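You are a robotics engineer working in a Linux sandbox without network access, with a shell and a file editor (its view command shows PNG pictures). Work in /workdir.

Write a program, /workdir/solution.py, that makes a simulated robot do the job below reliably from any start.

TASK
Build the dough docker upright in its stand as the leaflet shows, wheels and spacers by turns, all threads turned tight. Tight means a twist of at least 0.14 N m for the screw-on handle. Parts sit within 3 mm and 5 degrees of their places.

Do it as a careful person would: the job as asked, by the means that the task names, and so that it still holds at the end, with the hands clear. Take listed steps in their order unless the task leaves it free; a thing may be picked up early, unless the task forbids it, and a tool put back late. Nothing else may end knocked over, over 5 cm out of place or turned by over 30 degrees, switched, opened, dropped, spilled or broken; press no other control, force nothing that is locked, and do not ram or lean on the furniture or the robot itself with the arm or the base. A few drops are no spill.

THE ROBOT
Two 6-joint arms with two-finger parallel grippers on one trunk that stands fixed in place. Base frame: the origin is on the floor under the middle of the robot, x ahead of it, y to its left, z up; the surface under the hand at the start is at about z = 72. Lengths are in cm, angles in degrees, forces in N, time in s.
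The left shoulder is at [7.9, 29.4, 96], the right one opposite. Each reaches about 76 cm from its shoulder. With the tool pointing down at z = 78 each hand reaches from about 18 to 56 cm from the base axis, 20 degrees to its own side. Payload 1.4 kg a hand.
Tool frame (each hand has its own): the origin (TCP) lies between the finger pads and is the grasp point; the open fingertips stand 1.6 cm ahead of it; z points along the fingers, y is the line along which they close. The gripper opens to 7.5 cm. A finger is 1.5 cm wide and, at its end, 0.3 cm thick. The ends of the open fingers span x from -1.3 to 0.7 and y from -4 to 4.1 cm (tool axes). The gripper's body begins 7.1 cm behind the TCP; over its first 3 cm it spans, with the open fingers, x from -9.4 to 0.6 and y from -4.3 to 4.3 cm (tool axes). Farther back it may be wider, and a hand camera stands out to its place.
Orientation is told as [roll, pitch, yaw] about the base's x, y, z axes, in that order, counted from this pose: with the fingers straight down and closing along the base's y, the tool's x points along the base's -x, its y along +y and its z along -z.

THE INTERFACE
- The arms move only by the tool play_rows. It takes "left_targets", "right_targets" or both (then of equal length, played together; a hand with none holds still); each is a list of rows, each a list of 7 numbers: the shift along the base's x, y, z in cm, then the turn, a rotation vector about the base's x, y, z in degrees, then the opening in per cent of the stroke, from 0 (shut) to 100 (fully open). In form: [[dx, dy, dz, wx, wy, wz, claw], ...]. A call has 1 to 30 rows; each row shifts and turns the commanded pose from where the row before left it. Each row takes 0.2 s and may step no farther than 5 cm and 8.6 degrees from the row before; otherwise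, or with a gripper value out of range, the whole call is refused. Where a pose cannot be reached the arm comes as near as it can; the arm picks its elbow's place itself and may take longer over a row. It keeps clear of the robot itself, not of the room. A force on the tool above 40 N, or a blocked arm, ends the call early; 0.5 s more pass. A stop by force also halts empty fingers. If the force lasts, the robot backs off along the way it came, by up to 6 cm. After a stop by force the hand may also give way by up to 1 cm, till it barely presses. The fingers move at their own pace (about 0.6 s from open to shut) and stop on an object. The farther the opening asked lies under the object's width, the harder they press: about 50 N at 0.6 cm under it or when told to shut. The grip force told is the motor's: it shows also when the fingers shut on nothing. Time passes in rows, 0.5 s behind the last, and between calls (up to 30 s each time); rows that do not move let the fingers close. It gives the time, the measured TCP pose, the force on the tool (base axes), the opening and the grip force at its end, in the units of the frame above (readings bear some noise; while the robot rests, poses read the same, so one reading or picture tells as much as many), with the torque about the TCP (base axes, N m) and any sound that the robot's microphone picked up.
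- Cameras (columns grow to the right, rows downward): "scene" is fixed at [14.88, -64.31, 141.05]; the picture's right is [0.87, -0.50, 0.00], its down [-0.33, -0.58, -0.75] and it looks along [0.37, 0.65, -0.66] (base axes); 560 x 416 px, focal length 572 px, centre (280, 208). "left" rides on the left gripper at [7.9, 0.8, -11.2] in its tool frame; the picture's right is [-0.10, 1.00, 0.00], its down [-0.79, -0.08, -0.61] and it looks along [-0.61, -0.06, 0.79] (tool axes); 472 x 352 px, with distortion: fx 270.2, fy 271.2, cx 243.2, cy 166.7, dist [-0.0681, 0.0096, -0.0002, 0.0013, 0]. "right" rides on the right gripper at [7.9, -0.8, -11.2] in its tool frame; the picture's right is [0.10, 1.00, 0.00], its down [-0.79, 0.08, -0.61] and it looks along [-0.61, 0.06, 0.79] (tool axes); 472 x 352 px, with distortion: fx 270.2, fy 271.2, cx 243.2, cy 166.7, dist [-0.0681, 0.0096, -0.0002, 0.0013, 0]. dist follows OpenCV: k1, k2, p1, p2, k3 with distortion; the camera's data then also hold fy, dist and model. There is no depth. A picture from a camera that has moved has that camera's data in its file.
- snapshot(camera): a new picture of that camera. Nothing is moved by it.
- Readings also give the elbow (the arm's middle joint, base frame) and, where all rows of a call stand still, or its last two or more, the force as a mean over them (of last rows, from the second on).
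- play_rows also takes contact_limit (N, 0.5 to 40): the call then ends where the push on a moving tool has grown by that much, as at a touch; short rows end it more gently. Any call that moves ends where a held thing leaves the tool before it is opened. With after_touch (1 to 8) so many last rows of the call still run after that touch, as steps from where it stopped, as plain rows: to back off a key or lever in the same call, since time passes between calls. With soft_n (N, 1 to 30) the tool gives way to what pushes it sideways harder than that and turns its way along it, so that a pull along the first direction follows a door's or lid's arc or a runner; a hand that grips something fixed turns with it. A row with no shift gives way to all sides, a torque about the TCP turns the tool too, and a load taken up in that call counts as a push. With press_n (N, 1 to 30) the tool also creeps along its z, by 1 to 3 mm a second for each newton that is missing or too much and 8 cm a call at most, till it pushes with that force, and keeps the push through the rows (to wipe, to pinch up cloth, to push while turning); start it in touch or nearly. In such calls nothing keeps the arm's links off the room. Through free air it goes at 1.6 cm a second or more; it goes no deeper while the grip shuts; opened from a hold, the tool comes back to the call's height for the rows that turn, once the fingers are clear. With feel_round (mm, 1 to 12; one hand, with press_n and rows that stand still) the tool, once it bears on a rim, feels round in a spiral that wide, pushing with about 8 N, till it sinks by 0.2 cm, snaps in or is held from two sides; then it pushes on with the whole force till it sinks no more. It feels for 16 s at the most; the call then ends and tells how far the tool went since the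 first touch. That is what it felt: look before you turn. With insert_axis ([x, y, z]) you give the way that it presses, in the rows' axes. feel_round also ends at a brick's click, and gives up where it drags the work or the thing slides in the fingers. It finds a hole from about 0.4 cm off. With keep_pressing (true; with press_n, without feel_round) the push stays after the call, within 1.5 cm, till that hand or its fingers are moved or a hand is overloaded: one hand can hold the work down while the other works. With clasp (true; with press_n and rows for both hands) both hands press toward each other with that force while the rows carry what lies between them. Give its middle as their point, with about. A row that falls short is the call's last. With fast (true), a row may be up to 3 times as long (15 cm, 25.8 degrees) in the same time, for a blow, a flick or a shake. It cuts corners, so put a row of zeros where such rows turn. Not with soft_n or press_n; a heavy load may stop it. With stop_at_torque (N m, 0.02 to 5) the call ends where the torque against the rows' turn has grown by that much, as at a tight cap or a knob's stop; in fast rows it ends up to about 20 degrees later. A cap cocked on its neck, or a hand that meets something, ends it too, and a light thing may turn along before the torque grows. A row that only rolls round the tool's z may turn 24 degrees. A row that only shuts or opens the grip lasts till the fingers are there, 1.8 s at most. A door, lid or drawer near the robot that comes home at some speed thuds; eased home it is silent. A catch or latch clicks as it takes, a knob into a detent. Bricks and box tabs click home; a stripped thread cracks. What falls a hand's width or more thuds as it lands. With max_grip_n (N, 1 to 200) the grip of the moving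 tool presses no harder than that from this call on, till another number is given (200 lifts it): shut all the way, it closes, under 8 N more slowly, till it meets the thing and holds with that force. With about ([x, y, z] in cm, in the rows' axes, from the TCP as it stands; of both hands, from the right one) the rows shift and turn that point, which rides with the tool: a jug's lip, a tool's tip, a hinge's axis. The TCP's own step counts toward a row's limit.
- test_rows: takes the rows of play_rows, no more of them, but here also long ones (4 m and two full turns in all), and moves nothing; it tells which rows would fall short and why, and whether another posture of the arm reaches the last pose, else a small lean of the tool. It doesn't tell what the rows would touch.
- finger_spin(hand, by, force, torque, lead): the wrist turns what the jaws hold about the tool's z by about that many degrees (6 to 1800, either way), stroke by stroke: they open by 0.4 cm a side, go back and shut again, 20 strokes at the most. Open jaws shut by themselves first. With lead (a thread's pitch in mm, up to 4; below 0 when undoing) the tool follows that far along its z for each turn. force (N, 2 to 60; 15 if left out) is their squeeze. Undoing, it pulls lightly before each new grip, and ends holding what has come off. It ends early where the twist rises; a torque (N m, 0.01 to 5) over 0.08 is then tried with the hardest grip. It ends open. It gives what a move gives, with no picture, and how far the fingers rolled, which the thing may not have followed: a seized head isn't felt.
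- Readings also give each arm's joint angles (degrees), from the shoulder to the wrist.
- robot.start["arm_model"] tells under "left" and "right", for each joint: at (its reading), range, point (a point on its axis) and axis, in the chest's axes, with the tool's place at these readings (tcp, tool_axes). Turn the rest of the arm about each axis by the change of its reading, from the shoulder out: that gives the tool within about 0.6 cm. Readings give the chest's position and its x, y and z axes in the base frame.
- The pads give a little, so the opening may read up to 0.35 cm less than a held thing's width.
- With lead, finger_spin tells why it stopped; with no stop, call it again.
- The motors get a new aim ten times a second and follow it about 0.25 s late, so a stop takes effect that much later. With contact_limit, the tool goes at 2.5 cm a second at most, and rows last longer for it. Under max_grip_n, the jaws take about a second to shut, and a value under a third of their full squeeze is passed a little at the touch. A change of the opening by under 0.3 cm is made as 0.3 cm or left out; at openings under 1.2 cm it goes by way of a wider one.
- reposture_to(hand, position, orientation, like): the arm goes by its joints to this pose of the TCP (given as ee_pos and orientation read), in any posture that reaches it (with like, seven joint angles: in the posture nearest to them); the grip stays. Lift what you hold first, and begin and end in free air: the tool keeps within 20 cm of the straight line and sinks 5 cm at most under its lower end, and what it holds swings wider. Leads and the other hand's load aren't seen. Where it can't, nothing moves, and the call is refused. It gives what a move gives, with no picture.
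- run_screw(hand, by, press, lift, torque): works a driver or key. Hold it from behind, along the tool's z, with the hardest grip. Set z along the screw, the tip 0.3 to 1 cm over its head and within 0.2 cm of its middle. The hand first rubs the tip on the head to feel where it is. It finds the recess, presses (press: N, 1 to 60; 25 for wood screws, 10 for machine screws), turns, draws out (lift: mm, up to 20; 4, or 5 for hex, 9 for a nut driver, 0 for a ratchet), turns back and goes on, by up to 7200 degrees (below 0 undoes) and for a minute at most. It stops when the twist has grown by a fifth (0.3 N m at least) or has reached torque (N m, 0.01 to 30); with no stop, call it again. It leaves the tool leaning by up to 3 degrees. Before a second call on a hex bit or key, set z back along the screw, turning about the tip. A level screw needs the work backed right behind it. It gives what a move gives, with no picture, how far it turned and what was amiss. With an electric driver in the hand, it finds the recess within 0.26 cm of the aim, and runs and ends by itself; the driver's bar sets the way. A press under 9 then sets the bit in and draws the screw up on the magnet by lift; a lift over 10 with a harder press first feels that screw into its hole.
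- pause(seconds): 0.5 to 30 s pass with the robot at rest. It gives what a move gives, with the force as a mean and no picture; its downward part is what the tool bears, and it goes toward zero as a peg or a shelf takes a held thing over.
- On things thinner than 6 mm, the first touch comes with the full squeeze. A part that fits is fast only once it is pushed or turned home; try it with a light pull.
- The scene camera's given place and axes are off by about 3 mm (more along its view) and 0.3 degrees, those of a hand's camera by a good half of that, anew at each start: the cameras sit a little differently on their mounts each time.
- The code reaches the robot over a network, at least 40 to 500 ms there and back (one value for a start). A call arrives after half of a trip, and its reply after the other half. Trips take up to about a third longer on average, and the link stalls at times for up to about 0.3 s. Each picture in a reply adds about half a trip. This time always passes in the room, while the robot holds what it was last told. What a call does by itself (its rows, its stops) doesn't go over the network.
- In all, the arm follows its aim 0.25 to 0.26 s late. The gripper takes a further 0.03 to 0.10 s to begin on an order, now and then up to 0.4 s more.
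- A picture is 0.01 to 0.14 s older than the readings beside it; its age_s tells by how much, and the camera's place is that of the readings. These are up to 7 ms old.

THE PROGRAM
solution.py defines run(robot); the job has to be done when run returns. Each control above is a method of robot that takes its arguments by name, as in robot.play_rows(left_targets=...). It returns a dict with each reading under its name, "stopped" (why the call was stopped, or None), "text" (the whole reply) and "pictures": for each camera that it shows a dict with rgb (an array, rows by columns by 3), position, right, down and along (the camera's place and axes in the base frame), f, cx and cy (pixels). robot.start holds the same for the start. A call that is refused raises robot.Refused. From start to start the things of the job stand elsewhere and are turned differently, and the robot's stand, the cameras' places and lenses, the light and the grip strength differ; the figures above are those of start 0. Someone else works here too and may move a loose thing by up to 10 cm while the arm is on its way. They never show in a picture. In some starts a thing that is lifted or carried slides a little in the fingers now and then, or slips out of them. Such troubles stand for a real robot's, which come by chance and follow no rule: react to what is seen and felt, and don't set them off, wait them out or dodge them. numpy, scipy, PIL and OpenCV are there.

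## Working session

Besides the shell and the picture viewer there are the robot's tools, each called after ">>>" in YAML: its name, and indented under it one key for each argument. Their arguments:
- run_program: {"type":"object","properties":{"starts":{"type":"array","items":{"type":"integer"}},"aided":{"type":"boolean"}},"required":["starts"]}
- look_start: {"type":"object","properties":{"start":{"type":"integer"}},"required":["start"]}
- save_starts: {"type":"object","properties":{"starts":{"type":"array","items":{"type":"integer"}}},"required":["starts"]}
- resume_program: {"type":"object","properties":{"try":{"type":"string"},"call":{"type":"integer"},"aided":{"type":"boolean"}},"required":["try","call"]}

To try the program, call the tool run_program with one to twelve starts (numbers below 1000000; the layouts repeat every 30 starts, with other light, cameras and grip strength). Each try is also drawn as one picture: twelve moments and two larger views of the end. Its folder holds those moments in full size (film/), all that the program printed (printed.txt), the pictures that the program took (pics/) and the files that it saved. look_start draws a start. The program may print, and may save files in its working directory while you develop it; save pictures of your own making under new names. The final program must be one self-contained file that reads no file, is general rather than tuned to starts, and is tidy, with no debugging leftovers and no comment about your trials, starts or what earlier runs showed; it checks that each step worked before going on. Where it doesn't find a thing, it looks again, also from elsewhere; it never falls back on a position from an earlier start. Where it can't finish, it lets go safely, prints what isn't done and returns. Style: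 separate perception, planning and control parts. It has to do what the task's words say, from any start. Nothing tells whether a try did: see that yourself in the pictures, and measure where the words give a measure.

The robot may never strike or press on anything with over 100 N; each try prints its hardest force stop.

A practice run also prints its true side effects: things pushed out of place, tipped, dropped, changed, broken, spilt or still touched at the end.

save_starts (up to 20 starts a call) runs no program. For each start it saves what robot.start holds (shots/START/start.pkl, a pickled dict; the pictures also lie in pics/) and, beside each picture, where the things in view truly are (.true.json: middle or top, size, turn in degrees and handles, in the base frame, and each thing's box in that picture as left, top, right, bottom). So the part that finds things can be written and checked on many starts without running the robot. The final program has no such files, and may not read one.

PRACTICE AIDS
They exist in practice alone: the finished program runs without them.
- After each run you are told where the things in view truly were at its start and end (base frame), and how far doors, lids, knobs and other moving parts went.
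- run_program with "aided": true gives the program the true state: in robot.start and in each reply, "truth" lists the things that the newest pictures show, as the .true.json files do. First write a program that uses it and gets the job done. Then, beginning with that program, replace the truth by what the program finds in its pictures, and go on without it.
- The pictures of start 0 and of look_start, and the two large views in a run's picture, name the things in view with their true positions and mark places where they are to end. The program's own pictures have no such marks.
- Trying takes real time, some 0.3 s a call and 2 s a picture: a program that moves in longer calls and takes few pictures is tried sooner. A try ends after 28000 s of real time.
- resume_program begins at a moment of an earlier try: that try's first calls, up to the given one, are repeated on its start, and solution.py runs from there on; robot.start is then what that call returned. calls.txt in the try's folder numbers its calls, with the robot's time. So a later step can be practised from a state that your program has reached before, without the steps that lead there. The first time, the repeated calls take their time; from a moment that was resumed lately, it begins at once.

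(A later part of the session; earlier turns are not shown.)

```bash
cd /workdir && cat src/n_job.py src/l_hands.py src/j_mover.py src/k_scout.py
```

```text
# ======================================================================================
# The job, part 4: its steps, in the leaflet's order.
# ======================================================================================

class Job:
    TRIES = 7

    def __init__(self, robot):
        self.rig = Rig(robot)
        self.belief, self.eyes = self.rig.belief, Eyes(self.rig)
        self.planner, self.finder = Planner(self.belief, self.rig.openings), Finder(self.eyes)
        self.mover = Mover(self.rig, self.planner)
        self.scout = Scout(self.mover, self.finder)
        self.picker = Picker(self.scout)
        self.parts, self.count = [SPINDLE, *RINGS, HANDLE], 0

    def build(self):
        if 'stand' not in self.belief.models:
            self.scout.survey()
        while self.parts:
            self.persist(self.parts[0])
            self.finder.wanted[self.parts.pop(0)] -= 1

    def held(self):
        return next(((hand, name) for hand in HANDS for name in self.planner.held_by(hand)), None)

    def persist(self, model):
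        """Fit one part, starting over after each setback."""
        anew = False
        for attempt in range(self.TRIES):
            try:
                if self.held() and anew and model is not SPINDLE:
                    self.picker.lay_down(*self.held(), SEATS[model])
                if not self.held():
                    self.picker.take(model)
                fitting = (Socketing if model is SPINDLE else Fitting)(self.scout, *self.held())
                fitting.present()
                fitting.engage()
                {SPINDLE: self.seat_spindle, HANDLE: self.screw_handle}.get(model, self.seat_ring)(fitting)
                return
            except Setback as setback:
                print(f'{setback}.')
                anew = isinstance(setback, Misheld) or attempt % 2 == 1
                if isinstance(setback, Dropped) and self.fell_into_place(model):
                    return
        raise Setback(f'the {model.kind} could not be fitted')

    def clear_hands(self):
        """Park both hands. One that is hemmed in waits for the other."""
        hands = sorted(HANDS, key=lambda hand: -np.linalg.norm(self.belief.spot(hand)[:2] - self.belief.spot('stand')[:2]))
        for hand in hands + hands[:1]:
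            self.mover.park(hand)

    def fell_into_place(self, model):
        """After a part has slipped: take the hand away, and see whether the part went to its seat by itself."""
        hand, name = self.held()
        seat = SEATS[model]
        off = (inverse(self.planner.entry(seat)) @ self.belief.place(name) @ seat.foot)[:3, 3]
        self.finder.lose(name)
        if np.linalg.norm(off[:2]) < 3 and model is not HANDLE:
            self.mover.draw_back(hand, model.width + 2)
            self.clear_hands()
            return self.spindle_stands(hand) if model is SPINDLE else self.ring_is_on(model, hand, 0.0)
        self.mover.draw_back(hand, STROKE)
        self.clear_hands()
        return False

    def shows(self, name, hand, height):
        """Whether a part of the docker is seen in its place, from where a hand is or from elsewhere."""
        if name in self.eyes.look(hand, 'stand', 'spindle', name):
            return True
        for looker in (other(hand), hand):
            views = self.planner.viewpoints(looker, self.belief.spot('stand', [0, 0, height]), 20, 30)
            if self.mover.visit(looker, views) and name in self.eyes.look(looker, 'stand', 'spindle', name):
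                return True
            self.mover.park(looker)
        return False

    def spindle_stands(self, hand):
        self.belief.put('spindle', shift(z=SOCKET_FLOOR), [0.05, 0.05, 0.05, 0.7, 0.7, 1], 'stand', SPINDLE)
        if self.shows('spindle', hand, 12):
            return True
        self.finder.lose('spindle')
        return False

    def seat_spindle(self, fitting):
        if not fitting.push(SOCKET_DEPTH + 0.3) and fitting.offset()[2] > -2.5:
            fitting.give_up('jams in the stand')
        self.belief.attach('spindle', 'stand')
        self.mover.draw_back(fitting.hand, 4.0)
        if not self.spindle_stands(fitting.hand):
            raise Setback('the spindle is not seen in the stand')
        self.clear_hands()

    def ring_is_on(self, ring, hand, spin):
        """See whether one more ring lies on the stack; if so it counts as part of the spindle from now on."""
        height = stack_top(self.count) + ring.height / 2
        self.belief.put('top ring', shift(z=height) @ turn(z=spin), [0.03, 0.03, 0.08, 0.5, 0.5, 10], 'spindle', ring)
        seen = self.shows('top ring', hand, SOCKET_FLOOR + height)
        self.belief.forget('top ring')
        if seen:
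            self.count += 1
            self.belief.models['spindle'] = spindle_model(self.count)
        return seen

    def seat_ring(self, fitting):
        room = DEEPEST / max(-fitting.axes[2, 2], 0.8)
        depth = min(room, TIP - stack_top(self.count) - 0.3)
        if not fitting.push(2.5):
            fitting.give_up('hangs on the shoulder of the spindle')
        if depth > 3:
            fitting.push(depth)
        spin = heading(self.belief.relative(fitting.name, 'spindle')[0][:3, 0])
        self.finder.lose(fitting.name)
        self.mover.draw_back(fitting.hand, fitting.model.width + 1.5)
        self.belief.loosen('spindle', [0, 0, 0, 0.5, 0.5, 0.5])
        if not self.ring_is_on(fitting.model, fitting.hand, spin):
            raise Setback(f'the {fitting.model.kind} is not seen on the stack')
        self.finder.last_seen.pop(fitting.model)
        self.clear_hands()

    def screw_handle(self, fitting):
        screwing, watcher = Screwing(fitting), other(fitting.hand)
        for _ in range(3):
            before = fitting.offset()[2]
            if not self.mover.park(watcher, wide=True):
                fitting.give_up('has no room to be turned')
            tight = screwing.tighten(30)
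            screwing.reckon()
            fitting.post_watcher()
            fitting.watch()
            height = fitting.offset()[2]
            if tight and height < SHOULDER - TIP + 0.38:
                break
            if tight or height > before - 0.15:
                self.mover.park(watcher, wide=True)
                screwing.undo()
                fitting.give_up('does not run down its thread')
        else:
            raise Setback('the handle does not come tight')
        self.belief.attach('handle', 'spindle')
        self.mover.draw_back(fitting.hand, STROKE)

    def let_go(self):
        """Lay down what a hand still holds, and take both hands away."""
        try:
            if self.held():
                self.picker.lay_down(*self.held())
        except Setback as setback:
            print(f'{setback}.')
        for hand in HANDS:
            self.mover.park(hand)


def run(robot):
    job = Job(robot)
    try:
        job.build()
    except (Setback, robot.Refused, np.linalg.LinAlgError) as trouble:
        print(f'Not done: {trouble}. Still to fit: {", ".join(part.kind for part in job.parts)}.')
    job.let_go()


# ======================================================================================
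# The job, part 2: taking things up and laying them down.
# ======================================================================================

class Picker:
    """Gets things into a hand, held so that they can go onto their seats."""

    DETOUR = 3.5

    def __init__(self, scout):
        self.scout, self.mover, self.finder, self.eyes = scout, scout.mover, scout.finder, scout.finder.eyes
        self.rig, self.planner, self.belief = scout.rig, scout.planner, scout.belief

    def best_grasp(self, model, seat):
        grasps = [grasp for name in self.finder.known(model) for grasp in self.planner.grasps(name, seat)[:1]]
        return min(grasps, key=lambda grasp: grasp.cost, default=None)

    def take(self, model):
        """Take a thing of this kind. One that lies awkwardly is first laid down in a better way."""
        self.scout.hunt(model)
        grasp = self.best_grasp(model, SEATS[model])
        if model is not SPINDLE and (grasp is None or grasp.cost > self.DETOUR):
            detour = self.best_grasp(model, None)
            if detour and (grasp is None or detour.cost + self.DETOUR < grasp.cost):
                detour = self.pick(detour, None)
                self.lay_down(detour.hand, detour.name, SEATS[model])
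                self.scout.hunt(model)
                grasp = self.best_grasp(model, SEATS[model])
        if grasp is None:
            self.finder.lose(self.finder.known(model)[0])
            raise Setback(f'no hand can get at the {model.kind}')
        return self.pick(grasp, SEATS[model])

    def tool_for(self, grasp, rise=0.0):
        return shift(z=rise) @ self.belief.place(grasp.name) @ grasp.hold

    def approach(self, grasp, seat):
        """Go over the thing and look at it from near by. Gives the grasp that is best by that look."""
        model = self.belief.models[grasp.name]
        for _ in range(4):
            self.rig.preset_fingers(grasp.hand, grasp.opening)
            if not self.mover.go(grasp.hand, self.tool_for(grasp, APPROACH)):
                self.planner.failed_grasps.append(self.tool_for(grasp))
                raise Setback(f'there is no free way to the {model.kind}')
            aimed = self.tool_for(grasp)
            if grasp.name not in self.scout.review(grasp.hand):
                if grasp.name in self.belief.models:
                    self.finder.lose(grasp.name)
                raise Setback(f'the {model.kind} is not where it was')
            grasps = self.planner.grasps(grasp.name, seat)
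            for option in grasps:
                off = step_between(aimed, self.tool_for(option))
                near = np.linalg.norm(off[:3]) < 1.5 and np.linalg.norm(off[3:]) < 15
                if option.hand == grasp.hand and near and option.cost < grasps[0].cost + 0.6:
                    return option
            if not grasps:
                break
            if grasps[0].hand != grasp.hand:
                self.mover.park(grasp.hand)
            grasp = grasps[0]
        raise Setback(f'no grasp fits the {model.kind}')

    def close_in(self, grasp):
        """Go down to a thing, with a look before each stage, and grip it. Tells whether that worked."""
        hand, name = grasp.hand, grasp.name
        if not all(self.mover.straight(hand, self.tool_for(grasp, rise)) for rise in (APPROACH - 1.5, 1.5)):
            return False
        if not self.eyes.look(hand, name) or not self.mover.straight(hand, self.tool_for(grasp, 0.3)):
            return False
        self.rig.trim(hand, Gripper.CORNER, carry(self.tool_for(grasp), Gripper.CORNER), 0.15, 0.1)
        self.eyes.look(hand, name)
        off = np.linalg.norm(self.tool_for(grasp)[:3, 3] - self.belief.spot(hand))
        return off < 0.6 and self.rig.grip(hand, self.belief.models[name].width)

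    def pick(self, grasp, seat):
        grasp = self.approach(grasp, seat)
        hand, name, model = grasp.hand, grasp.name, self.belief.models[grasp.name]
        self.rig.preset_fingers(hand, grasp.opening)
        if not self.close_in(grasp):
            self.planner.failed_grasps.append(self.tool_for(grasp))
            self.rig.set_fingers(hand, grasp.opening)
            self.mover.straight(hand, self.tool_for(grasp, APPROACH))
            self.eyes.unsettle(name)
            raise Setback(f'the fingers did not get hold of the {model.kind}')
        self.belief.attach(name, hand)
        if model is HANDLE:
            lying = self.belief.values[name]
            self.belief.values[name] = pose(lying[:3, 3], swing(lying[:3, 1], [0, np.sign(lying[1, 1]), 0]) @ lying[:3, :3])
        self.belief.shake(name, [0.2, 0.3, 0.1, 2, 2, 2])
        self.belief.loosen(name, [0, 0, 0, 0, 0, {WHEEL: 6, SPINDLE: 2.3}.get(model, 0)])
        self.lift_clear(hand, name)
        return grasp

    def lift_clear(self, hand, name):
        """Lift until the thing itself is seen to be high enough, as it may slide in the fingers."""
        wanted = self.belief.spot(name)[2] + APPROACH + self.belief.models[name].slide
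        for _ in range(3):
            self.mover.rise(hand, wanted - self.belief.spot(name)[2])
            self.eyes.look(hand, name)
            if self.belief.spot(name)[2] > wanted - 1.2:
                return

    def lay_down(self, hand, name, seat=None):
        """Lay a held thing on a free place; with a seat, on one from which it can be taken there."""
        model = self.belief.models[name]
        for place in itertools.islice(self.planner.resting_places(hand, name, seat), 4):
            if self.mover.go(hand, shift(z=APPROACH + model.slide) @ place @ inverse(self.belief.values[name])):
                break
        else:
            raise Setback(f'there is no free place for the {model.kind}')
        self.scout.review(hand)
        self.mover.straight(hand, shift(z=0.4) @ place @ inverse(self.belief.values[name]))
        middle = self.belief.values[name][:3, 3]
        self.rig.lower(hand, middle, self.belief.spot(name)[2] - place[2, 3] + 0.2)
        self.rig.set_fingers(hand, min(model.width + 2, STROKE))
        self.belief.attach(name, None)
        self.eyes.unsettle(name)
        self.belief.assume(name, None, place, [99, 99, 0.05, 0.5, 0.5, 99])
        self.mover.rise(hand, APPROACH + model.slide)
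        self.scout.review(hand)


# ======================================================================================
# Control, part 2: planned moves.
# ======================================================================================

class Mover:
    """Moves the arms along the planner's paths."""

    def __init__(self, rig, planner):
        self.rig, self.planner, self.belief = rig, planner, rig.belief

    def visit(self, hand, postures):
        """Go to the first of these postures to which there is a free path. Where the arm shies from the body, it goes on anew."""
        for goal in itertools.islice(postures, 5):
            for _ in range(2):
                path = self.planner.path(hand, goal) if np.isfinite(goal).all() else None
                if path is None:
                    break
                if self.rig.follow(hand, path):
                    return True
                if self.rig.stopped != OUT_OF_REACH:
                    return False
        return False

    def go(self, hand, tool):
        """Go to a pose of the tool. An idle arm that is in the way makes room first."""
        goal, idle = self.rig.kinematics[hand].solve(tool), other(hand)
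        if np.isnan(goal).any():
            return False
        below = self.rig.kinematics[hand].solve(shift(z=-APPROACH) @ tool)
        near = self.planner.clearance(hand, np.array([goal, np.where(np.isnan(below), goal, below)]), self.planner.arm_blocks(idle))
        if near.min() > 2.5 and self.visit(hand, [goal]):
            return True
        if not self.planner.held_by(idle):
            self.park(idle, wide=True)
        return self.visit(hand, [goal])

    def straight(self, hand, tool, **options):
        return self.rig.follow(hand, self.planner.line(hand, tool), **options)

    def rise(self, hand, height):
        return self.straight(hand, shift(z=height) @ self.belief.place(hand))

    def draw_back(self, hand, opening):
        """Open the fingers and take them back, along their length, from what was between them."""
        self.rig.set_fingers(hand, min(opening, STROKE))
        return self.straight(hand, self.belief.place(hand) @ shift(z=-7))

    def park(self, hand, wide=False):
        """Take a hand up and to its own side, out of the other one's way."""
        x, y, z = grid(*([20, 23], [46, 50]) if wide else ([24, 27, 30], [33, 38, 43]), [101, 103, 98])
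        tools = poses(np.column_stack([x, side_of(hand) * y, z]), tool_axes(0 * x + side_of(hand) * (50 if wide else 5), 0 * x + 5))
        if np.linalg.norm(tools[:, :3, 3] - self.belief.spot(hand), axis=1).min() < 1:
            return True
        return self.visit(hand, self.planner.free_postures(hand, tools, np.abs(y - (50 if wide else 35)) / 10 + np.abs(z - 101) / 4))


# ======================================================================================
# The job, part 1: looking round.
# ======================================================================================

class Scout:
    """Takes the cameras to where they can see the things that are wanted."""

    LOOKOUTS = [(26, 14, -30, 0), (26, 29, 0, 0), (28, 34, 12, 6)]
    HEIGHT = 100.5
    UNKNOWN_AIR = box(200, 300, TABLE, TABLE + BOARD_HEIGHT + TIP + 1).moved(shift(x=118))

    def __init__(self, mover, finder):
        self.mover, self.finder = mover, finder
        self.rig, self.planner, self.belief = mover.rig, mover.planner, mover.belief

    def review(self, camera):
        seen = self.finder.review(camera)
        self.planner.keep_out = self.far_wall() if 'holder' in self.belief.models else [self.UNKNOWN_AIR]
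        return seen

    def far_wall(self):
        """The leaflet stands behind the parts and leans back; the arms stay in front of where it may be."""
        middle = self.belief.spot('holder')
        spots = [self.belief.spot(name) for name, model in self.belief.models.items() if model is not BOARD]
        foot = max([middle[0] + 17] + [x + 7 for x, y, _ in spots if y < middle[1] + 45])
        return [box(20, 60, -10, 30).moved(shift(foot, middle[1] + 12, TABLE) @ turn(y=25) @ shift(x=10))]

    def from_lookouts(self, hand):
        """Yields after each picture."""
        for x, y, yaw, tilt in self.LOOKOUTS:
            self.rig.preset_fingers(hand, STROKE)
            if self.mover.go(hand, pose([x, side_of(hand) * y, self.HEIGHT], tool_axes(side_of(hand) * yaw, tilt))):
                yield self.review(hand)

    def look_at(self, hand, point, distance, dip=62, toward=None):
        self.rig.preset_fingers(hand, STROKE)
        there = self.mover.visit(hand, self.planner.viewpoints(hand, np.asarray(point, float), distance, dip, toward))
        return self.review(hand) if there else set()

    def survey(self):
        """Rise over all that may stand on the table, find out how each arm truly stands, and find the things."""
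        self.planner.keep_out = [self.UNKNOWN_AIR]
        for hand in HANDS:
            self.mover.rise(hand, max(0.0, self.HEIGHT - self.belief.spot(hand)[2]))
        for hand in HANDS:
            self.mover.park(hand)
        for hand in reversed(HANDS):
            list(self.from_lookouts(hand))
            self.mover.park(hand)
        for model in (STAND, SPINDLE):
            self.hunt(model)
        for hand in HANDS:
            self.look_at(hand, self.belief.spot('stand'), 30, 50)
            self.look_at(hand, self.belief.spot('stand') + [2, 28 * side_of(hand), 0], 38)
            self.mover.park(hand)
        self.hunt(BOARD, 2, needed=False)

    def views(self, model):
        """Take pictures from one place after another, where the thing was last first. Yields after each."""
        idle = [hand for hand in HANDS if not self.planner.held_by(hand)]
        last = self.finder.last_seen.pop(model, None)
        lead = 1 if (model is WHEEL if last is None else last[1] > 0) else -1
        idle.sort(key=lambda hand: -lead * side_of(hand))
        for hand in idle if last is not None else ():
            yield self.look_at(hand, last, 32)
            self.mover.park(hand)
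        for hand in idle:
            yield from self.from_lookouts(hand)
            self.mover.park(hand)
        yield self.review('scene')
        for hand in idle:
            for y, x in zip(*grid([28, 46, 8], [29, 43, 57])):
                yield self.look_at(hand, [x, side_of(hand) * y, TABLE], 25)
            self.mover.park(hand)

    def hunt(self, model, count=1, needed=True):
        """Look round until so many things of a kind are known."""
        views = self.views(model)
        while len(self.finder.known(model)) < count:
            if next(views, None) is None:
                if needed:
                    raise Setback(f'no {model.kind} was found')
                return
```

```bash
cd /workdir && cat src/h_planning.py; cat devkit.py
```

```text
# ======================================================================================
# Planning: free postures, paths, viewpoints and grasps.
# ======================================================================================

TABLE_TOP = box(200, 300, 60, TABLE).moved(shift(x=110))
OWN_BODY = [box(60, 85.5, 81.75, 85.5).moved(shift(x=-14.25)), box(60, 85.5, 0, 82).moved(shift(x=-20)),
            box(20, 30, 85, 140).moved(shift(x=-8.25)), *(drum(5.25, 85, 99.75).moved(shift(6, y)) for y in (30, -30))]
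FAR = 4.0
APPROACH = 5.0


def tool_axes(yaw, tilt, lean=0.0):
    """Fingers that point toward yaw, raised by tilt from straight down, the camera beneath them."""
    return spins(UP, yaw) @ spins([0, -1, 0], tilt) @ spins([1, 0, 0], lean) @ FINGERS_DOWN


def poses(positions, axes):
    result = np.zeros(axes.shape[:-2] + (4, 4))
    result[..., :3, :3], result[..., :3, 3], result[..., 3, 3] = axes, positions, 1
    return result


def grid(*values):
    return [axis.ravel() for axis in np.meshgrid(*(np.asarray(v, float) for v in values), indexing='ij')]


def between(a, b, step):
    """Postures from a (left out) to b, no joint moving more than step from one to the next."""
    count = max(1, int(np.ceil(np.abs(b - a).max() / step)))
    return a + (b - a) * np.arange(1, count + 1)[:, None] / count


def room_round(points, tools, blocks, margins=0.0):
    """For each tool pose: the least distance of these points of the tool from the blocks, less their margins; FAR at most."""
    middle = (points.min(0) + points.max(0)) / 2
    radius = (np.linalg.norm(points - middle, axis=1) + margins).max()
    placed = points @ np.swapaxes(tools[:, :3, :3], 1, 2) + tools[:, None, :3, 3]
    room = np.full(len(tools), FAR)
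    for block in blocks:
        near = block.distance(tools[:, :3, :3] @ middle + tools[:, :3, 3]) - radius < room
        if near.any():
            room[near] = np.minimum(room[near], (block.distance(placed[near]) - margins).min(1))
    return room


class Planner:
    """All postures here are true ones: the joint readings plus the errors that the belief has found."""

    def __init__(self, belief, openings):
        self.belief, self.kinematics, self.openings = belief, belief.kinematics, openings
        self.keep_out, self.failed_grasps, self.ways_back = [], [], {hand: [] for hand in HANDS}
        self.random = np.random.default_rng(0)

    def slack(self, hand, joints):
        return self.kinematics[hand].slack(joints - self.belief.joint_error(hand))

    def strain(self, hand, joints):
        """How awkward postures are: near a limit, or with the wrist far from straight. Infinite if out of reach."""
        slack = self.slack(hand, joints)
        strain = np.maximum(15 - slack, 0) / 10 + np.abs(joints[..., 4] - 90) / 60 + np.abs(joints[..., 5]) / 200
        return np.where(slack > 3, strain, np.inf)

    def thing_blocks(self, names):
        return [block.moved(self.belief.place(name)) for name in names for block in self.belief.models[name].blocks]

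    def held_by(self, hand):
        return [name for name in self.belief.models if self.belief.parents[name] == hand]

    def arm_blocks(self, hand, joints=None):
        joints = self.belief.true_joints(hand) if joints is None else joints
        tool, marks = self.kinematics[hand].forward(joints), self.kinematics[hand].skeleton(joints)
        blocks = [block.moved(tool) for block in gripper_at(hand, self.openings[hand]).blocks]
        blocks += [rod(a, b, 4.0) for a, b in zip(marks, marks[1:])]
        return [Block(block.place, block.half + [0, 0, 1.5], block.radius + 1.5) for block in blocks]

    def obstacles(self, hand):
        names = [name for name in self.belief.models if self.belief.parents[name] != hand]
        return [TABLE_TOP, *self.keep_out, *self.thing_blocks(names), *self.arm_blocks(other(hand))]

    def link_room(self, hand, joints, blocks):
        """The room round the forearm and the wrist, which also keeps off the first joint's axis."""
        marks = self.kinematics[hand].skeleton(joints)
        forearm = marks[:, 1:2] + (marks[:, 2:3] - marks[:, 1:2]) * np.linspace(0, 1, 7)[:, None]
        links = np.concatenate([forearm, marks[:, 3:]], axis=1)
        out = np.linalg.norm(marks[:, 3, :2] - self.kinematics[hand].points[0][:2], axis=1)
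        return np.min([out, *(block.distance(links).min(1) for block in blocks)], axis=0) - 4.0

    def body_room(self, hand, joints, blocks):
        """The room round the arm behind its fingers. The robot also shuns its own body, by where it reads the arm to be."""
        forward, model, read = self.kinematics[hand].forward, gripper_at(hand, STROKE), joints - self.belief.joint_error(hand)
        real = np.minimum(self.link_room(hand, joints, blocks), room_round(model.body_skin, forward(joints), [*blocks, *OWN_BODY]))
        shunned = np.minimum(self.link_room(hand, read, OWN_BODY) - 0.3, room_round(model.body_skin, forward(read), OWN_BODY, model.margins))
        return np.minimum(real, 1.5 * shunned)

    def clearance(self, hand, joints, blocks):
        """For each posture: the room round the whole arm and what it holds."""
        load = [carry(self.belief.values[name] @ shift(z=-slide), self.belief.models[name].skin)
                for name in self.held_by(hand) for slide in {0.0, self.belief.models[name].slide}]
        front = np.vstack([gripper_at(hand, self.openings[hand]).finger_skin, *load])
        return np.minimum(room_round(front, self.kinematics[hand].forward(joints), [*blocks, *OWN_BODY]),
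                          self.body_room(hand, joints, blocks))

    def path(self, hand, goal, margin=2.0):
        """Postures that lead to goal with margin all round, by random detours or the way that the arm came; or None."""
        start, blocks = self.belief.true_joints(hand), self.obstacles(hand)
        kinematics = self.kinematics[hand]
        ends = self.clearance(hand, np.array([start, goal]), blocks) - 0.15
        spots = kinematics.forward(np.array([start, goal]))[:, :3, 3]

        def is_free(postures):
            away = np.linalg.norm(kinematics.forward(postures)[:, None, :3, 3] - spots, axis=2)
            return np.all(self.clearance(hand, postures, blocks) >= np.minimum(margin, (ends + 0.15 * away).min(1)))

        routes = [[goal]]
        for spread in (3, 6, 11, 18, 28):
            lifts = self.random.normal([0, -0.9, 0.2, -0.2, 0, 0], [0.4, 0.6, 0.8, 0.9, 0.6, 0.6], (3, 25, 6)) * spread
            first, middle, last = lifts + np.array([start, (start + goal) / 2, goal])[:, None]
            options = [[a, goal] for a in (*middle, *first[:8], *last[:8])] + [[a, b, goal] for a, b in zip(first, last)]
            options += [[a, m, b, goal] for a, m, b in zip(first, middle, last)] if spread > 6 else []
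            options = [route for route in options if self.slack(hand, np.array(route[:-1])).min() > 2]
            routes += sorted(options, key=lambda route: np.abs(np.diff([start, *route], axis=0)).max(1).sum())
        back = self.ways_back[hand]
        routes += [[*back[:count], *route] for route in routes[:30] for count in range(1, len(back) + 1)]
        for route in routes if ends[1] > 0 else ():
            legs = list(zip([start, *route], route))
            if is_free(np.array(route)) and all(is_free(between(a, b, 1.5)) for a, b in legs):
                self.ways_back[hand] = [a for a, _ in reversed(legs)]
                return np.vstack([between(a, b, 4.0) for a, b in legs])
        return None

    def line(self, hand, goal, step=1.5):
        """Postures that take the tool straight to a pose, as far as the arm can follow."""
        start = self.belief.place(hand)
        way, turning = np.split(step_between(start, goal), 2)
        count = max(1, int(np.ceil(max(np.linalg.norm(way) / step, np.linalg.norm(turning) / 6))))
        tools = [pose(start[:3, 3] + way * k / count, rotation(turning * k / count) @ start[:3, :3]) for k in range(1, count + 1)]
        postures = self.kinematics[hand].solve(tools)
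        return postures[np.logical_and.accumulate(self.slack(hand, postures) > -4)]

    def free_postures(self, hand, tools, cost, avoid=()):
        """Of tool poses with these costs, the free postures, cheapest first."""
        joints = self.kinematics[hand].solve(tools)
        cost = cost + self.strain(hand, joints)
        order = [k for k in np.argsort(cost) if np.isfinite(cost[k])]
        blocks = [*self.obstacles(hand), *avoid]
        for first in range(0, len(order), 40):
            batch = joints[order[first:first + 40]]
            yield from batch[self.clearance(hand, batch, blocks) >= 2.5]

    def viewpoints(self, hand, target, distance, dip, toward=None, avoid=()):
        """Free postures whose camera has target a little above its axis, best first.

        It is wanted at this distance, looking down by dip degrees, and toward this heading if one is given.
        """
        mount = self.belief.values[hand + ' camera']
        ray = mount[:3, :3] @ rotation([8, 0, 0]) @ UP
        outward = heading(target - self.kinematics[hand].points[0])
        yaw, tilt, away = grid(outward + np.arange(-100, 101, 10), np.arange(-35, 71, 5), distance * np.array([0.85, 1, 1.2, 1.45]))
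        axes = tool_axes(yaw, tilt)
        sight = axes @ ray
        tools = poses(target - sight * away[:, None] - axes @ mount[:3, 3], axes)
        cost = np.abs(np.log(away / distance)) * 5 + np.abs(np.degrees(np.arcsin(-sight[:, 2])) - dip) / 20
        return self.free_postures(hand, tools, cost + (0 if toward is None else np.abs(wrap(yaw - toward)) / 15), avoid)

    def entry(self, seat):
        return self.belief.place(seat.base) @ shift(z=seat.entry)

    def deliveries(self, hand, holds, seat):
        """For each hold (rows) and each turn of the thing on its seat (columns): the tool's pose at the entry, and its cost."""
        entry, kinematics = self.entry(seat), self.kinematics[hand]
        turned = np.array([turn(z=angle) @ inverse(seat.foot) for angle in range(0, 360, max(seat.key, 10))]) @ holds[:, None]
        postures = [kinematics.solve(entry @ move @ turned) for move in seat.moves]
        costs = np.max([self.strain(hand, joints) for joints in postures], axis=0)
        for joints in postures if seat.sweeps else ():
            able = np.isfinite(costs)
            room = self.body_room(hand, joints[able], []) if able.any() else 0
            costs[able] += np.where(room > 0.3, np.maximum(2.5 - room, 0) / 2, np.inf)
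        return entry @ turned, costs

    def grasps(self, name, seat=None):
        """The ways in which a hand can take a thing and then bring it to a seat, best first."""
        model, place = self.belief.models[name], self.belief.place(name)
        holds, costs = model_holds(model, seat)
        others = [thing for thing in self.belief.models if thing != name and self.belief.parents[thing] not in HANDS]
        boards = [thing for thing in others if self.belief.models[thing] is BOARD]
        floors = [TABLE_TOP, *self.thing_blocks(boards)]
        things = self.thing_blocks(thing for thing in others if thing not in boards)
        stations = np.array([shift(z=rise) @ place @ holds for rise in (0, APPROACH / 2, APPROACH)])
        for failed in self.failed_grasps:
            alike = np.einsum('ij,nij->n', failed[:3, :3], stations[0, :, :3, :3]) > 2.8
            costs = costs + 1.5 * alike * (np.linalg.norm(stations[0, :, :3, 3] - failed[:3, 3], axis=1) < 2)
        found = []
        for hand in HANDS:
            joints = self.kinematics[hand].solve(stations)
            total = costs + self.strain(hand, joints).max(0) + max(0, -side_of(hand) * place[1, 3]) / 20
            index = np.flatnonzero(np.isfinite(total))
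            if seat and len(index):
                total[index] += self.deliveries(hand, holds[index], seat)[1].min(1)
                index = index[np.isfinite(total[index])]
            if not len(index):
                continue
            body = np.min([self.body_room(hand, station[index], floors + things) for station in joints], axis=0)
            for gap in model.gaps:
                opening = min(model.width + 2 * gap, STROKE)
                skin = np.vstack([gripper_at(hand, width).finger_skin for width in (opening, model.width)])
                below = room_round(skin, stations[0, index], floors)
                beside = np.min([room_round(skin, station[index], things) for station in stations], axis=0)
                tight = np.maximum(1.2 - beside, 0) * 2 + np.maximum(2 - body, 0) + (model.gaps[0] - gap) * 2
                found += [Grasp(total[index[k]] + tight[k], name, hand, holds[index[k]], opening)
                          for k in np.flatnonzero((below > 0.1) & (beside > 0.15) & (body > 0.9))]
        return sorted(found, key=lambda grasp: grasp.cost)

    def ground_under(self, point, reach):
        """The height of the level ground round a point; None where a board's edge runs there."""
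        boards = self.thing_blocks(name for name, model in self.belief.models.items() if model is BOARD)
        beyond = min((np.max(np.abs(carry(inverse(block.place), point))[:2] - block.half[:2]) for block in boards), default=0)
        return TABLE + BOARD_HEIGHT if beyond < -reach else TABLE if beyond > reach and len(boards) == 2 else None

    def resting_places(self, hand, name, seat=None):
        """Free, level places on which a hand can lay what it holds. With a seat: only those good for going on to it."""
        belief, model = self.belief, self.belief.models[name]
        things = self.thing_blocks(thing for thing, kind in belief.models.items() if thing != name and kind is not BOARD)
        reach, spots = np.linalg.norm(model.skin[:, :2], axis=1).max(), []
        for x, y in zip(*grid(np.arange(27, 50, 3), np.arange(-42, 43, 3))):
            ground = self.ground_under([x, y, TABLE], reach + 0.5)
            if ground and min(block.distance(np.array([x, y, ground + 0.5])) for block in things) > reach + 3:
                spots.append([x, y, ground + model.rest])
        if not spots:
            return
        places = np.array([pose(spot) @ turn(z=angle) for spot in spots for angle in range(0, 360, 20)])
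        hold = inverse(belief.values[name])
        stations = [self.kinematics[hand].solve(shift(z=rise) @ places @ hold) for rise in (0, APPROACH)]
        costs = np.max([self.strain(hand, joints) for joints in stations], axis=0) / 2
        costs += np.linalg.norm(places[:, :2, 3] - [38, 0.6 * belief.spot(name)[1]], axis=1) / 15 + (places[:, 2, 3] < TABLE + model.rest + 0.5)
        onward = self.onward_costs(model, places, seat) if seat else 0 * costs
        blocks = [TABLE_TOP, *things]
        for k in [k for k in np.argsort(costs + onward) if np.isfinite(costs[k] + onward[k])][:80]:
            if self.body_room(hand, np.array([joints[k] for joints in stations]), blocks).min() > 1.5:
                before = belief.saved()
                belief.put(name, places[k], np.zeros(6))
                good = not seat or any(grasp.cost < onward[k] + 2 for grasp in self.grasps(name, seat)[:1])
                belief.restore(before)
                if good:
                    yield places[k]

    def onward_costs(self, model, places, seat):
        """About how hard it would be to take a thing from each of these places to its seat."""
        holds, liking = model_holds(model, seat)
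        costs = []
        for hand in HANDS:
            total = liking + self.deliveries(hand, holds, seat)[1].min(1)
            costs += [total[k] + self.strain(hand, self.kinematics[hand].solve(places @ holds[k])) for k in np.argsort(total)[:12]]
        return np.min(costs, axis=0)


Grasp = collections.namedtuple('Grasp', 'cost name hand hold opening')

# Where a thing goes: its foot enters the base at a height, turned by a multiple of key, and is led to a depth. The tool must be able
# to make the moves from the entry, which may sweep near the robot's body. The other camera watches from a distance, looking down by dip.
Seat = collections.namedtuple('Seat', 'base entry foot key depth moves sweeps distance dip')
QUARTER = 90.0
DEEPEST = 6.2
SEATS = {SPINDLE: Seat('stand', SOCKET_TOP, np.eye(4), 90, SOCKET_DEPTH, [shift(z=5), shift(z=-SOCKET_DEPTH)], False, 22, 20),
         HANDLE: Seat('spindle', TIP, MOUTH, 1, 1.0, [shift(z=2.5), turn(z=-QUARTER / 2), turn(z=-QUARTER - 5)], True, 19, 10),
         **{ring: Seat('spindle', TIP, shift(z=-ring.height / 2), 1, DEEPEST, [shift(z=2.5), shift(z=-DEEPEST - 0.6)], False, 19, 10)
            for ring in (WHEEL, SPACER)}}


def model_holds(model, seat):
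    """Tool poses in a thing's own axes by which it can be held, and how little each is liked. Steep ones don't do for a seat."""
    if model is SPINDLE:
        yaw, tilt = grid(np.arange(0, 360, 10), [15, 20, 25, 30, 35])
        return poses([0, 0, TIP - 4.5], tool_axes(yaw, tilt)), np.abs(tilt - 22) / 15
    if model is HANDLE:
        yaw, tilt, lean, along = grid([180, 0], [-14, 0, 12, 24], [0, -12, 12, -22, 22], [0.9, -0.5])
        axes = tool_axes(yaw, tilt, lean)
        tips = np.column_stack([along, 0 * yaw, -0.9 + 0.013 * np.abs(tilt) + 0.04 * np.abs(lean)])
        return poses(tips - axes @ [0, 0, 1.6], axes), np.abs(tilt) / 20 + np.abs(lean) / 12 + (0.9 - along) / 2
    yaw, tilt, up = grid(np.arange(0, 360, 9), np.arange(17 if seat else -25, 53, 7), [0.22, 0.45])
    axes, back = tool_axes(yaw, tilt), (0.4 if model is WHEEL else 0.15) - 0.02 * np.maximum(tilt - 31, 0)
    tips = np.where(tilt[:, None] < -5, Gripper.CORNER * [-1, 1, 1], Gripper.CORNER)
    corners = spins(UP, yaw)[:, :, 0] * -(back * (tilt > -5))[:, None] + (up - model.height / 2)[:, None] * UP
    liking = np.maximum((31 - tilt) / 12, (tilt - 31) / 7) if seat else np.maximum((10 - tilt) / 25, (tilt - 24) / 7)
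    return poses(corners - np.einsum('nij,nj->ni', axes, tips), axes), np.maximum(liking, 0) + (up - 0.22) * 5


# ---------------------------------------------------------------- development kit
import io,pickle,sys,time,base64,zlib,traceback
np.set_printoptions(precision=2,suppress=True,linewidth=220)
LOGF=open('log.txt','w'); PICS=[]; DEV=dict(calls=0,truth=None,t=0,pic=None)
def log(*a): print('%4d %6.1f'%(DEV['calls'],DEV['t']),*a,file=LOGF,flush=True)
_print=print
def say(*a): _print('[%d]'%DEV['calls'],*a); log('SAY',*a)
class Tap:
    def __init__(self,robot): self.robot,self.start,self.Refused=robot,robot.start,robot.Refused
    def __getattr__(self,name):
        def call(**k):
            r=getattr(self.robot,name)(**k); DEV['calls']+=1; DEV['t']=r.get('time_s',DEV['t'])
            if r.get('truth'): DEV['truth']=r['truth'] if isinstance(r['truth'],list) else r['truth']['things']
            if name=='snapshot': DEV['pic']=r['pictures'][k['camera']]
            for l in r['text'].split('\n'):
                if name!='snapshot' and l.strip() and not l.startswith(('left_','right_','chest','time_s','left joints','right joints','truth')):
                    (log if 'torque grew' in l else say)('TEXT',l[:200])
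            return r
        return call
def after(cls,name,fn):
    f=getattr(cls,name)
    def g(self,*a,**k):
        r=f(self,*a,**k); fn(self,r,*a,**k); return r
    setattr(cls,name,g)
def before(cls,name,fn):
    f=getattr(cls,name)
    def g(self,*a,**k):
        fn(self,*a,**k); return f(self,*a,**k)
    setattr(cls,name,g)
NAMED={'STAND':STAND,'BOARD':BOARD,'WHEEL':WHEEL,'SPACER':SPACER,'SPINDLE':SPINDLE,'HANDLE':HANDLE,'HOLDER':HOLDER,'PEG':PEG}
def plain(B):
    return dict(d={k:v for k,v in B.__dict__.items() if k not in('kinematics','models')},
        models={n:next((k for k,v in NAMED.items() if v is m),None) or sum(s.material in('red',None) for s in m.shape.solids) for n,m in B.models.items()})
def unplain(B,st):
    B.__dict__.update(st['d']); B.models={n:NAMED[k] if k in NAMED else spindle_model(k) for n,k in st['models'].items()}
def _snap(self,picture,camera):
    picture.n=DEV['calls']; picture.marks=[]; st=plain(self.belief); st['d']['covariance']=np.float32(st['d']['covariance'])
    data={k:v for k,v in DEV['pic'].items() if k!='rgb'}
    PICS.append(dict(n=picture.n,camera=camera,data=data,openings=dict(self.rig.openings),belief=pickle.dumps(st),marks=picture.marks,truth=DEV['truth']))
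after(Eyes,'snap',_snap)
LAST=[]
after(Eyes,'match',lambda self,m,*a:LAST.append(m))
before(Eyes,'sight',lambda *a,**k:LAST.clear())
def _sight(self,s,picture,name,**k):
    m=max(LAST,key=lambda m:m.score)
    if m.outline.length>=25:
        log('   see',picture.camera[:-7],name,'ok' if s.seen else 'GONE' if s.gone else 'NO','/'.join('%.2f'%x.support for x in LAST),'len %d share %.2f surp %.0f'%(m.outline.length,m.outline.share,m.surprise),m.nudge)
        picture.marks.append((name,np.float16(m.outline.pixels),s.seen))
after(Eyes,'sight',_sight)
after(Finder,'examine',lambda self,score,picture,model,point,angle:score>.45 and log('   find',model.kind,point,'%.2f'%score,'ok' if score>=self.SURE[model] else 'NO'))
def _follow(self,r,hand,postures,**k):
    if len(postures):
        e=self.belief.place(hand)[:3,3]-self.kinematics[hand].forward(np.reshape(postures,(-1,6))[-1])[:3,3]
        log('  go',sys._getframe(2).f_code.co_name,hand,self.belief.spot(hand),'miss',e,'F',np.array(self.reading[hand+'_contact_force']),'Tz',self.reading[hand+'_wrist_torque'][2],'w',self.openings[hand])
after(Rig,'follow',_follow)
after(Rig,'grip',lambda self,r,hand,w:log('  grip',hand,r,self.openings[hand]))
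after(Mover,'visit',lambda self,r,hand,*a:r or log('  NOVISIT',hand,sys._getframe(2).f_code.co_name))
def true_of(word):
    return ' '.join('%s y%d t%d'%(x['centre'],x['yaw'],x['tilt']) for x in DEV['truth'] or () if x['name'].endswith(word))
before(Picker,'pick',lambda self,g,seat:log('PICK',g.name,g.hand,'cost %.2f'%g.cost,self.belief.spot(g.name),'slope %.0f'%angle_between(UP,self.belief.place(g.name)[:3,2]),'tilt %.0f'%angle_between(-UP,g.hold[:3,2]),'relay'*(not seat)))
after(Picker,'pick',lambda self,g,*a:log('HELD',g.name,nudge_of(self.belief.values[g.name]@g.hold),self.belief.joint_error(g.hand)))
after(Fitting,'watch',lambda self,r,*a,**k:log(' OFF',sys._getframe(2).f_code.co_name,self.offset(),'tilt %.1f'%angle_between(self.planner.entry(self.seat)[:3,2],(self.belief.place(self.hand)@self.foot())[:3,2]),
    'yaw %.1f'%wrap(heading(self.belief.relative(self.name,self.seat.base)[0][:3,0]),90),self.belief.doubt(self.name,self.seat.base,self.seat.foot)[:3]))
for cls,name in((Scout,'survey'),(Scout,'views'),(Picker,'lay_down'),(Fitting,'present'),(Fitting,'engage'),(Job,'fell_into_place'),(Job,'shows'),(Screwing,'undo'),(Screwing,'resists')):
    before(cls,name,lambda self,*a,name=name:log(name.upper(),*[getattr(x,'kind',x) for x in a if isinstance(x,(str,Model))]))
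after(Screwing,'tighten',lambda self,r,*a:log('TIGHTEN',r,self.strokes))
after(Scout,'survey',lambda self,r:log('MISSING',{m.kind:self.finder.missing(m) for m in Finder.COUNT if self.finder.missing(m)}))
def save(job,model):
    r=job.rig; name=lambda m:next(k for k,v in NAMED.items() if v is m)
    st=dict(B=plain(job.belief),rig={k:getattr(r,k) for k in('aim','openings','claw','sag','bands','mounts','grips')},start=DEV['start'],calls=DEV['calls'],count=job.count,parts=len(job.parts),
        wanted={name(m):n for m,n in job.finder.wanted.items()},failed=job.planner.failed_grasps)
    pickle.dump(st,open('state_%d.pkl'%DEV['calls'],'wb')); log('STEP',model.kind,job.count)
before(Job,'persist',save)
_Job=Job
def Job(robot):
    if not STATE:
        DEV['start']={k:v for k,v in robot.start.items() if k!='truth'}; DEV['start']['pictures']={c:{**d,'rgb':np.zeros((4,4,3))} for c,d in robot.start['pictures'].items()}
        return _Job(robot)
    now=robot.start; DEV['start']=robot.start=STATE['start']; DEV['calls']=STATE['calls']; job=_Job(robot); r=job.rig; robot.start=now
    for k,v in STATE['rig'].items(): getattr(r,k).update(v)
    unplain(job.belief,STATE['B']); job.count=STATE['count']; job.parts=job.parts[-STATE['parts']:]
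    job.finder.wanted={NAMED[k]:n for k,n in STATE['wanted'].items()}; job.planner.failed_grasps=STATE['failed']; job.planner.keep_out=job.scout.far_wall()
    return job
_run=run
def run(robot):
    global print
    print=lambda *a,**k:_print(*a,**k) if k else say(*a)
    try: _run(Tap(robot))
    except Exception: say(traceback.format_exc()[-900:])
    finally: pickle.dump((DEV['start'],PICS),open('pics.pkl','wb')); say('END t',DEV['t'],'cpu %.0f'%time.process_time())
```

```bash
cd /workdir && cat sm.py tr.py; python3 sm.py '027_*'; ls runs/027_start96
```

```text
"""sm.py run... : one line per step"""
import sys,re,glob
for d in [d for a in sys.argv[1:] for d in sorted(glob.glob(f'runs/{a}'))]:
    L=open(d+'/log.txt').read().split('\n'); print('==',d)
    idx=[i for i,l in enumerate(L) if ' STEP ' in l]+[len(L)-2]
    for a,b in zip(idx,idx[1:]):
        S=L[a:b]; c=lambda w:sum(w in l for l in S); n=lambda l:int(l.split()[0]); t=lambda l:float(l.split()[1])
        ev=[]; prev=''
        for l in S:
            if ' OFF ' in l:
                v=re.search(r'\[(.*?)\]',l).group(1).split(); v=' '.join('%.2f'%float(x) for x in v)
                if 'OFF engage' in l and 'OFF align' in prev[0]: ev.append('(%s > %s)'%(prev[1],v))
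                prev=(l,v)
        pk=[l.split('PICK')[1].split() for l in S if 'PICK' in l]
        print('%4d %-9s calls %3d t %3.0f trims %3d push %d'%(n(S[0]),' '.join(S[0].split()[3:]),n(L[b])-n(S[0]),t(L[b])-t(S[0]),c('go trim'),c('OFF push')),','.join(p[2 if p[1].isdigit() else 1][0]+p[p.index('tilt')+1] for p in pk),' '.join(ev)[:170])
        for l in S:
            if ' SAY ' in l or 'NOVISIT' in l: print('       ',l[:150])
import pickle,sys
start,P=pickle.load(open(f'/workdir/runs/{sys.argv[1]}/pics.pkl','rb')); lo,hi=int(sys.argv[2]),int(sys.argv[3]); last=None
for p in P:
    if lo<=p['n']<=hi and p['truth']:
        t=' '.join('%s %s y%d t%d;'%(x['name'].split()[-1],x['centre'],x['yaw'],x['tilt']) for x in p['truth'] if any(w in x['name'] for w in sys.argv[4:]))
        if t!=last: print(p['n'],p['camera'],t)
        last=t
== runs/027_start104
  28 spindle 0 calls  38 t  47 trims   6 push 1 r20 
  66 wheel 0   calls  38 t  53 trims   5 push 2 l31 
 104 spacer 1  calls  36 t  45 trims   5 push 2 r31 
 140 wheel 2   calls  36 t  47 trims   5 push 2 l31 
 176 spacer 3  calls  36 t  45 trims   5 push 2 r31 
 212 wheel 4   calls  37 t  52 trims   6 push 2 l31 
 249 spacer 5  calls  59 t  82 trims   9 push 2 r3,r31 
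 308 wheel 6   calls  38 t  50 trims   7 push 2 l31 
         308  433.6 SAY no hand can get at the wheel.
 346 spacer 7  calls  58 t  78 trims   7 push 2 r11,r31 
 404 wheel 8   calls  58 t  81 trims   8 push 1 l31 
 462 handle 9  calls 156 t 348 trims  16 push 0 r14 
== runs/027_start105
  28 spindle 0 calls  57 t  82 trims  13 push 1 r20 
  85 wheel 0   calls  61 t  79 trims  22 push 2 l31 
 146 spacer 1  calls  40 t  58 trims   9 push 2 r31 
 186 wheel 2   calls  43 t  68 trims  10 push 2 l31 
 229 spacer 3  calls  36 t  55 trims   5 push 2 r31 
 265 wheel 4   calls  48 t  68 trims  11 push 2 l31 
 313 spacer 5  calls  67 t  83 trims  26 push 2 r31 
 380 wheel 6   calls  41 t  68 trims   7 push 2 l31 
 421 spacer 7  calls  59 t  90 trims  10 push 2 r18,r31 
 480 wheel 8   calls  67 t  84 trims  26 push 1 l31 
 547 handle 9  calls 227 t 453 trims  47 push 0 r0,r14 
== runs/027_start111
  30 spindle 0 calls  42 t  60 trims   8 push 1 r25 
  72 wheel 0   calls  34 t  44 trims   3 push 2 l31 
 106 spacer 1  calls  88 t  73 trims  31 push 2 r31 
 194 wheel 2   calls  35 t  41 trims   4 push 2 l31 
 229 spacer 3  calls  36 t  41 trims   5 push 2 r31 
 265 wheel 4   calls  34 t  44 trims   3 push 2 l31 
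 299 spacer 5  calls  65 t  62 trims  24 push 2 r31 
 364 wheel 6   calls  43 t  47 trims  10 push 2 l31 
 407 spacer 7  calls  80 t  80 trims  21 push 2 r11,r31 
 487 wheel 8   calls  56 t  75 trims   6 push 1 l31 
 543 handle 9  calls 152 t 330 trims  16 push 0 r0 
== runs/027_start117
  28 spindle 0 calls  40 t  57 trims   6 push 1 r20 
  68 wheel 0   calls  57 t  66 trims  18 push 2 l31 
 125 spacer 1  calls  38 t  50 trims   7 push 2 r31 
 163 wheel 2   calls  61 t  69 trims  20 push 2 l31 
 224 spacer 3  calls  34 t  45 trims   3 push 2 r31 
 258 wheel 4   calls  61 t  69 trims  22 push 2 l31 
 319 spacer 5  calls  46 t  78 trims   7 push 2 l31 
 365 wheel 6   calls  36 t  48 trims   5 push 2 r31 
 401 spacer 7  calls  38 t  48 trims   7 push 2 r31 
 439 wheel 8   calls  67 t  75 trims  27 push 1 l31 
 506 handle 9  calls 176 t 393 trims  19 push 0 r0,r14 
== runs/027_start93
  28 spindle 0 calls  41 t  47 trims   9 push 1 r20 
  69 wheel 0   calls  61 t  56 trims  20 push 2 l31 
 130 spacer 1  calls  59 t  54 trims  20 push 2 r31 
 189 wheel 2   calls  43 t  48 trims  10 push 2 l31 
 232 spacer 3  calls  65 t  56 trims  24 push 2 r31 
 297 wheel 4   calls  58 t  56 trims  19 push 2 l31 
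 355 spacer 5  calls  60 t  57 trims  17 push 4 r31 
 415 wheel 6   calls  36 t  42 trims   5 push 2 l31 
 451 spacer 7  calls  78 t  75 trims  21 push 2 r18,r31 
         459  479.8 SAY TEXT right hand out of reach, approached as far as the arm can: row 1 (row 1: the arm would meet the robot's body; short by 1.0 cm and
 529 wheel 8   calls  42 t  47 trims   9 push 1 l31 
 571 handle 9  calls 151 t 327 trims  15 push 0 r0 
== runs/027_start96
  28 spindle 0 calls  40 t  70 trims   8 push 1 r20 
  68 wheel 0   calls  56 t  88 trims  19 push 2 l31 
 124 spacer 1  calls  40 t  63 trims   9 push 2 r31 
 164 wheel 2   calls  72 t 118 trims  19 push 2 l31,r31 
         178  313.2 SAY the fingers did not get hold of the wheel.
 236 spacer 3  calls  43 t  65 trims  10 push 2 r31 
 279 wheel 4   calls  73 t 120 trims  31 push 2 l31 
         350  571.2   NOVISIT right park
 352 spacer 5  calls  74 t 108 trims  21 push 2 r25,r31 
 426 wheel 6   calls  46 t  72 trims  13 push 2 l31 
         426  699.9 SAY no hand can get at the wheel.
 472 spacer 7  calls  57 t  96 trims   5 push 2 r11,r31 
 529 wheel 8   calls  70 t 118 trims  29 push 1 l31 
 599 handle 9  calls 270 t 694 trims  18 push 0 r0,l0 
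         739 1315.7 SAY the handle does not run down its thread.
== runs/027_start98
  28 spindle 0 calls  40 t  62 trims   8 push 1 r20 
  68 wheel 0   calls  39 t  59 trims   8 push 2 l31 
 107 spacer 1  calls  66 t  81 trims  25 push 2 r31 
 173 wheel 2   calls  38 t  59 trims   7 push 2 l31 
 211 spacer 3  calls  40 t  57 trims   7 push 2 r31 
 251 wheel 4   calls  42 t  63 trims   9 push 2 l31 
 293 spacer 5  calls  43 t  61 trims  10 push 2 r31 
 336 wheel 6   calls  58 t  84 trims  18 push 2 l31 
 394 spacer 7  calls  56 t  81 trims   8 push 2 r18,r31 
 450 wheel 8   calls  35 t  53 trims   6 push 1 l31 
 485 handle 9  calls 159 t 389 trims  20 push 0 r0 
== runs/027_start99
  28 spindle 0 calls  38 t  44 trims   6 push 1 r25 
  66 wheel 0   calls  39 t  46 trims   8 push 2 l31 
 105 spacer 1  calls  61 t  57 trims  20 push 2 r31 
 166 wheel 2   calls  36 t  42 trims   5 push 2 l31 
 202 spacer 3  calls  83 t  70 trims  24 push 5 r31 
         241  282.2 SAY the spacer hangs on the shoulder of the spindle.
 285 wheel 4   calls  39 t  44 trims   6 push 2 l31 
 324 spacer 5  calls  39 t  42 trims   8 push 2 r31 
 363 wheel 6   calls  36 t  43 trims   5 push 2 l31 
 399 spacer 7  calls  41 t  49 trims   6 push 3 r31 
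 440 wheel 8   calls  41 t  46 trims   8 push 1 l31 
 481 handle 9  calls 202 t 408 trims  24 push 0 r14,r0 
         542  605.0 SAY the handle is no longer on the spindle.
calls.txt
film
film.png
log.txt
pics
pics.pkl
printed.txt
solution.py
state_124.pkl
state_164.pkl
state_236.pkl
state_279.pkl
state_28.pkl
state_352.pkl
state_426.pkl
state_472.pkl
state_529.pkl
state_599.pkl
state_68.pkl
```

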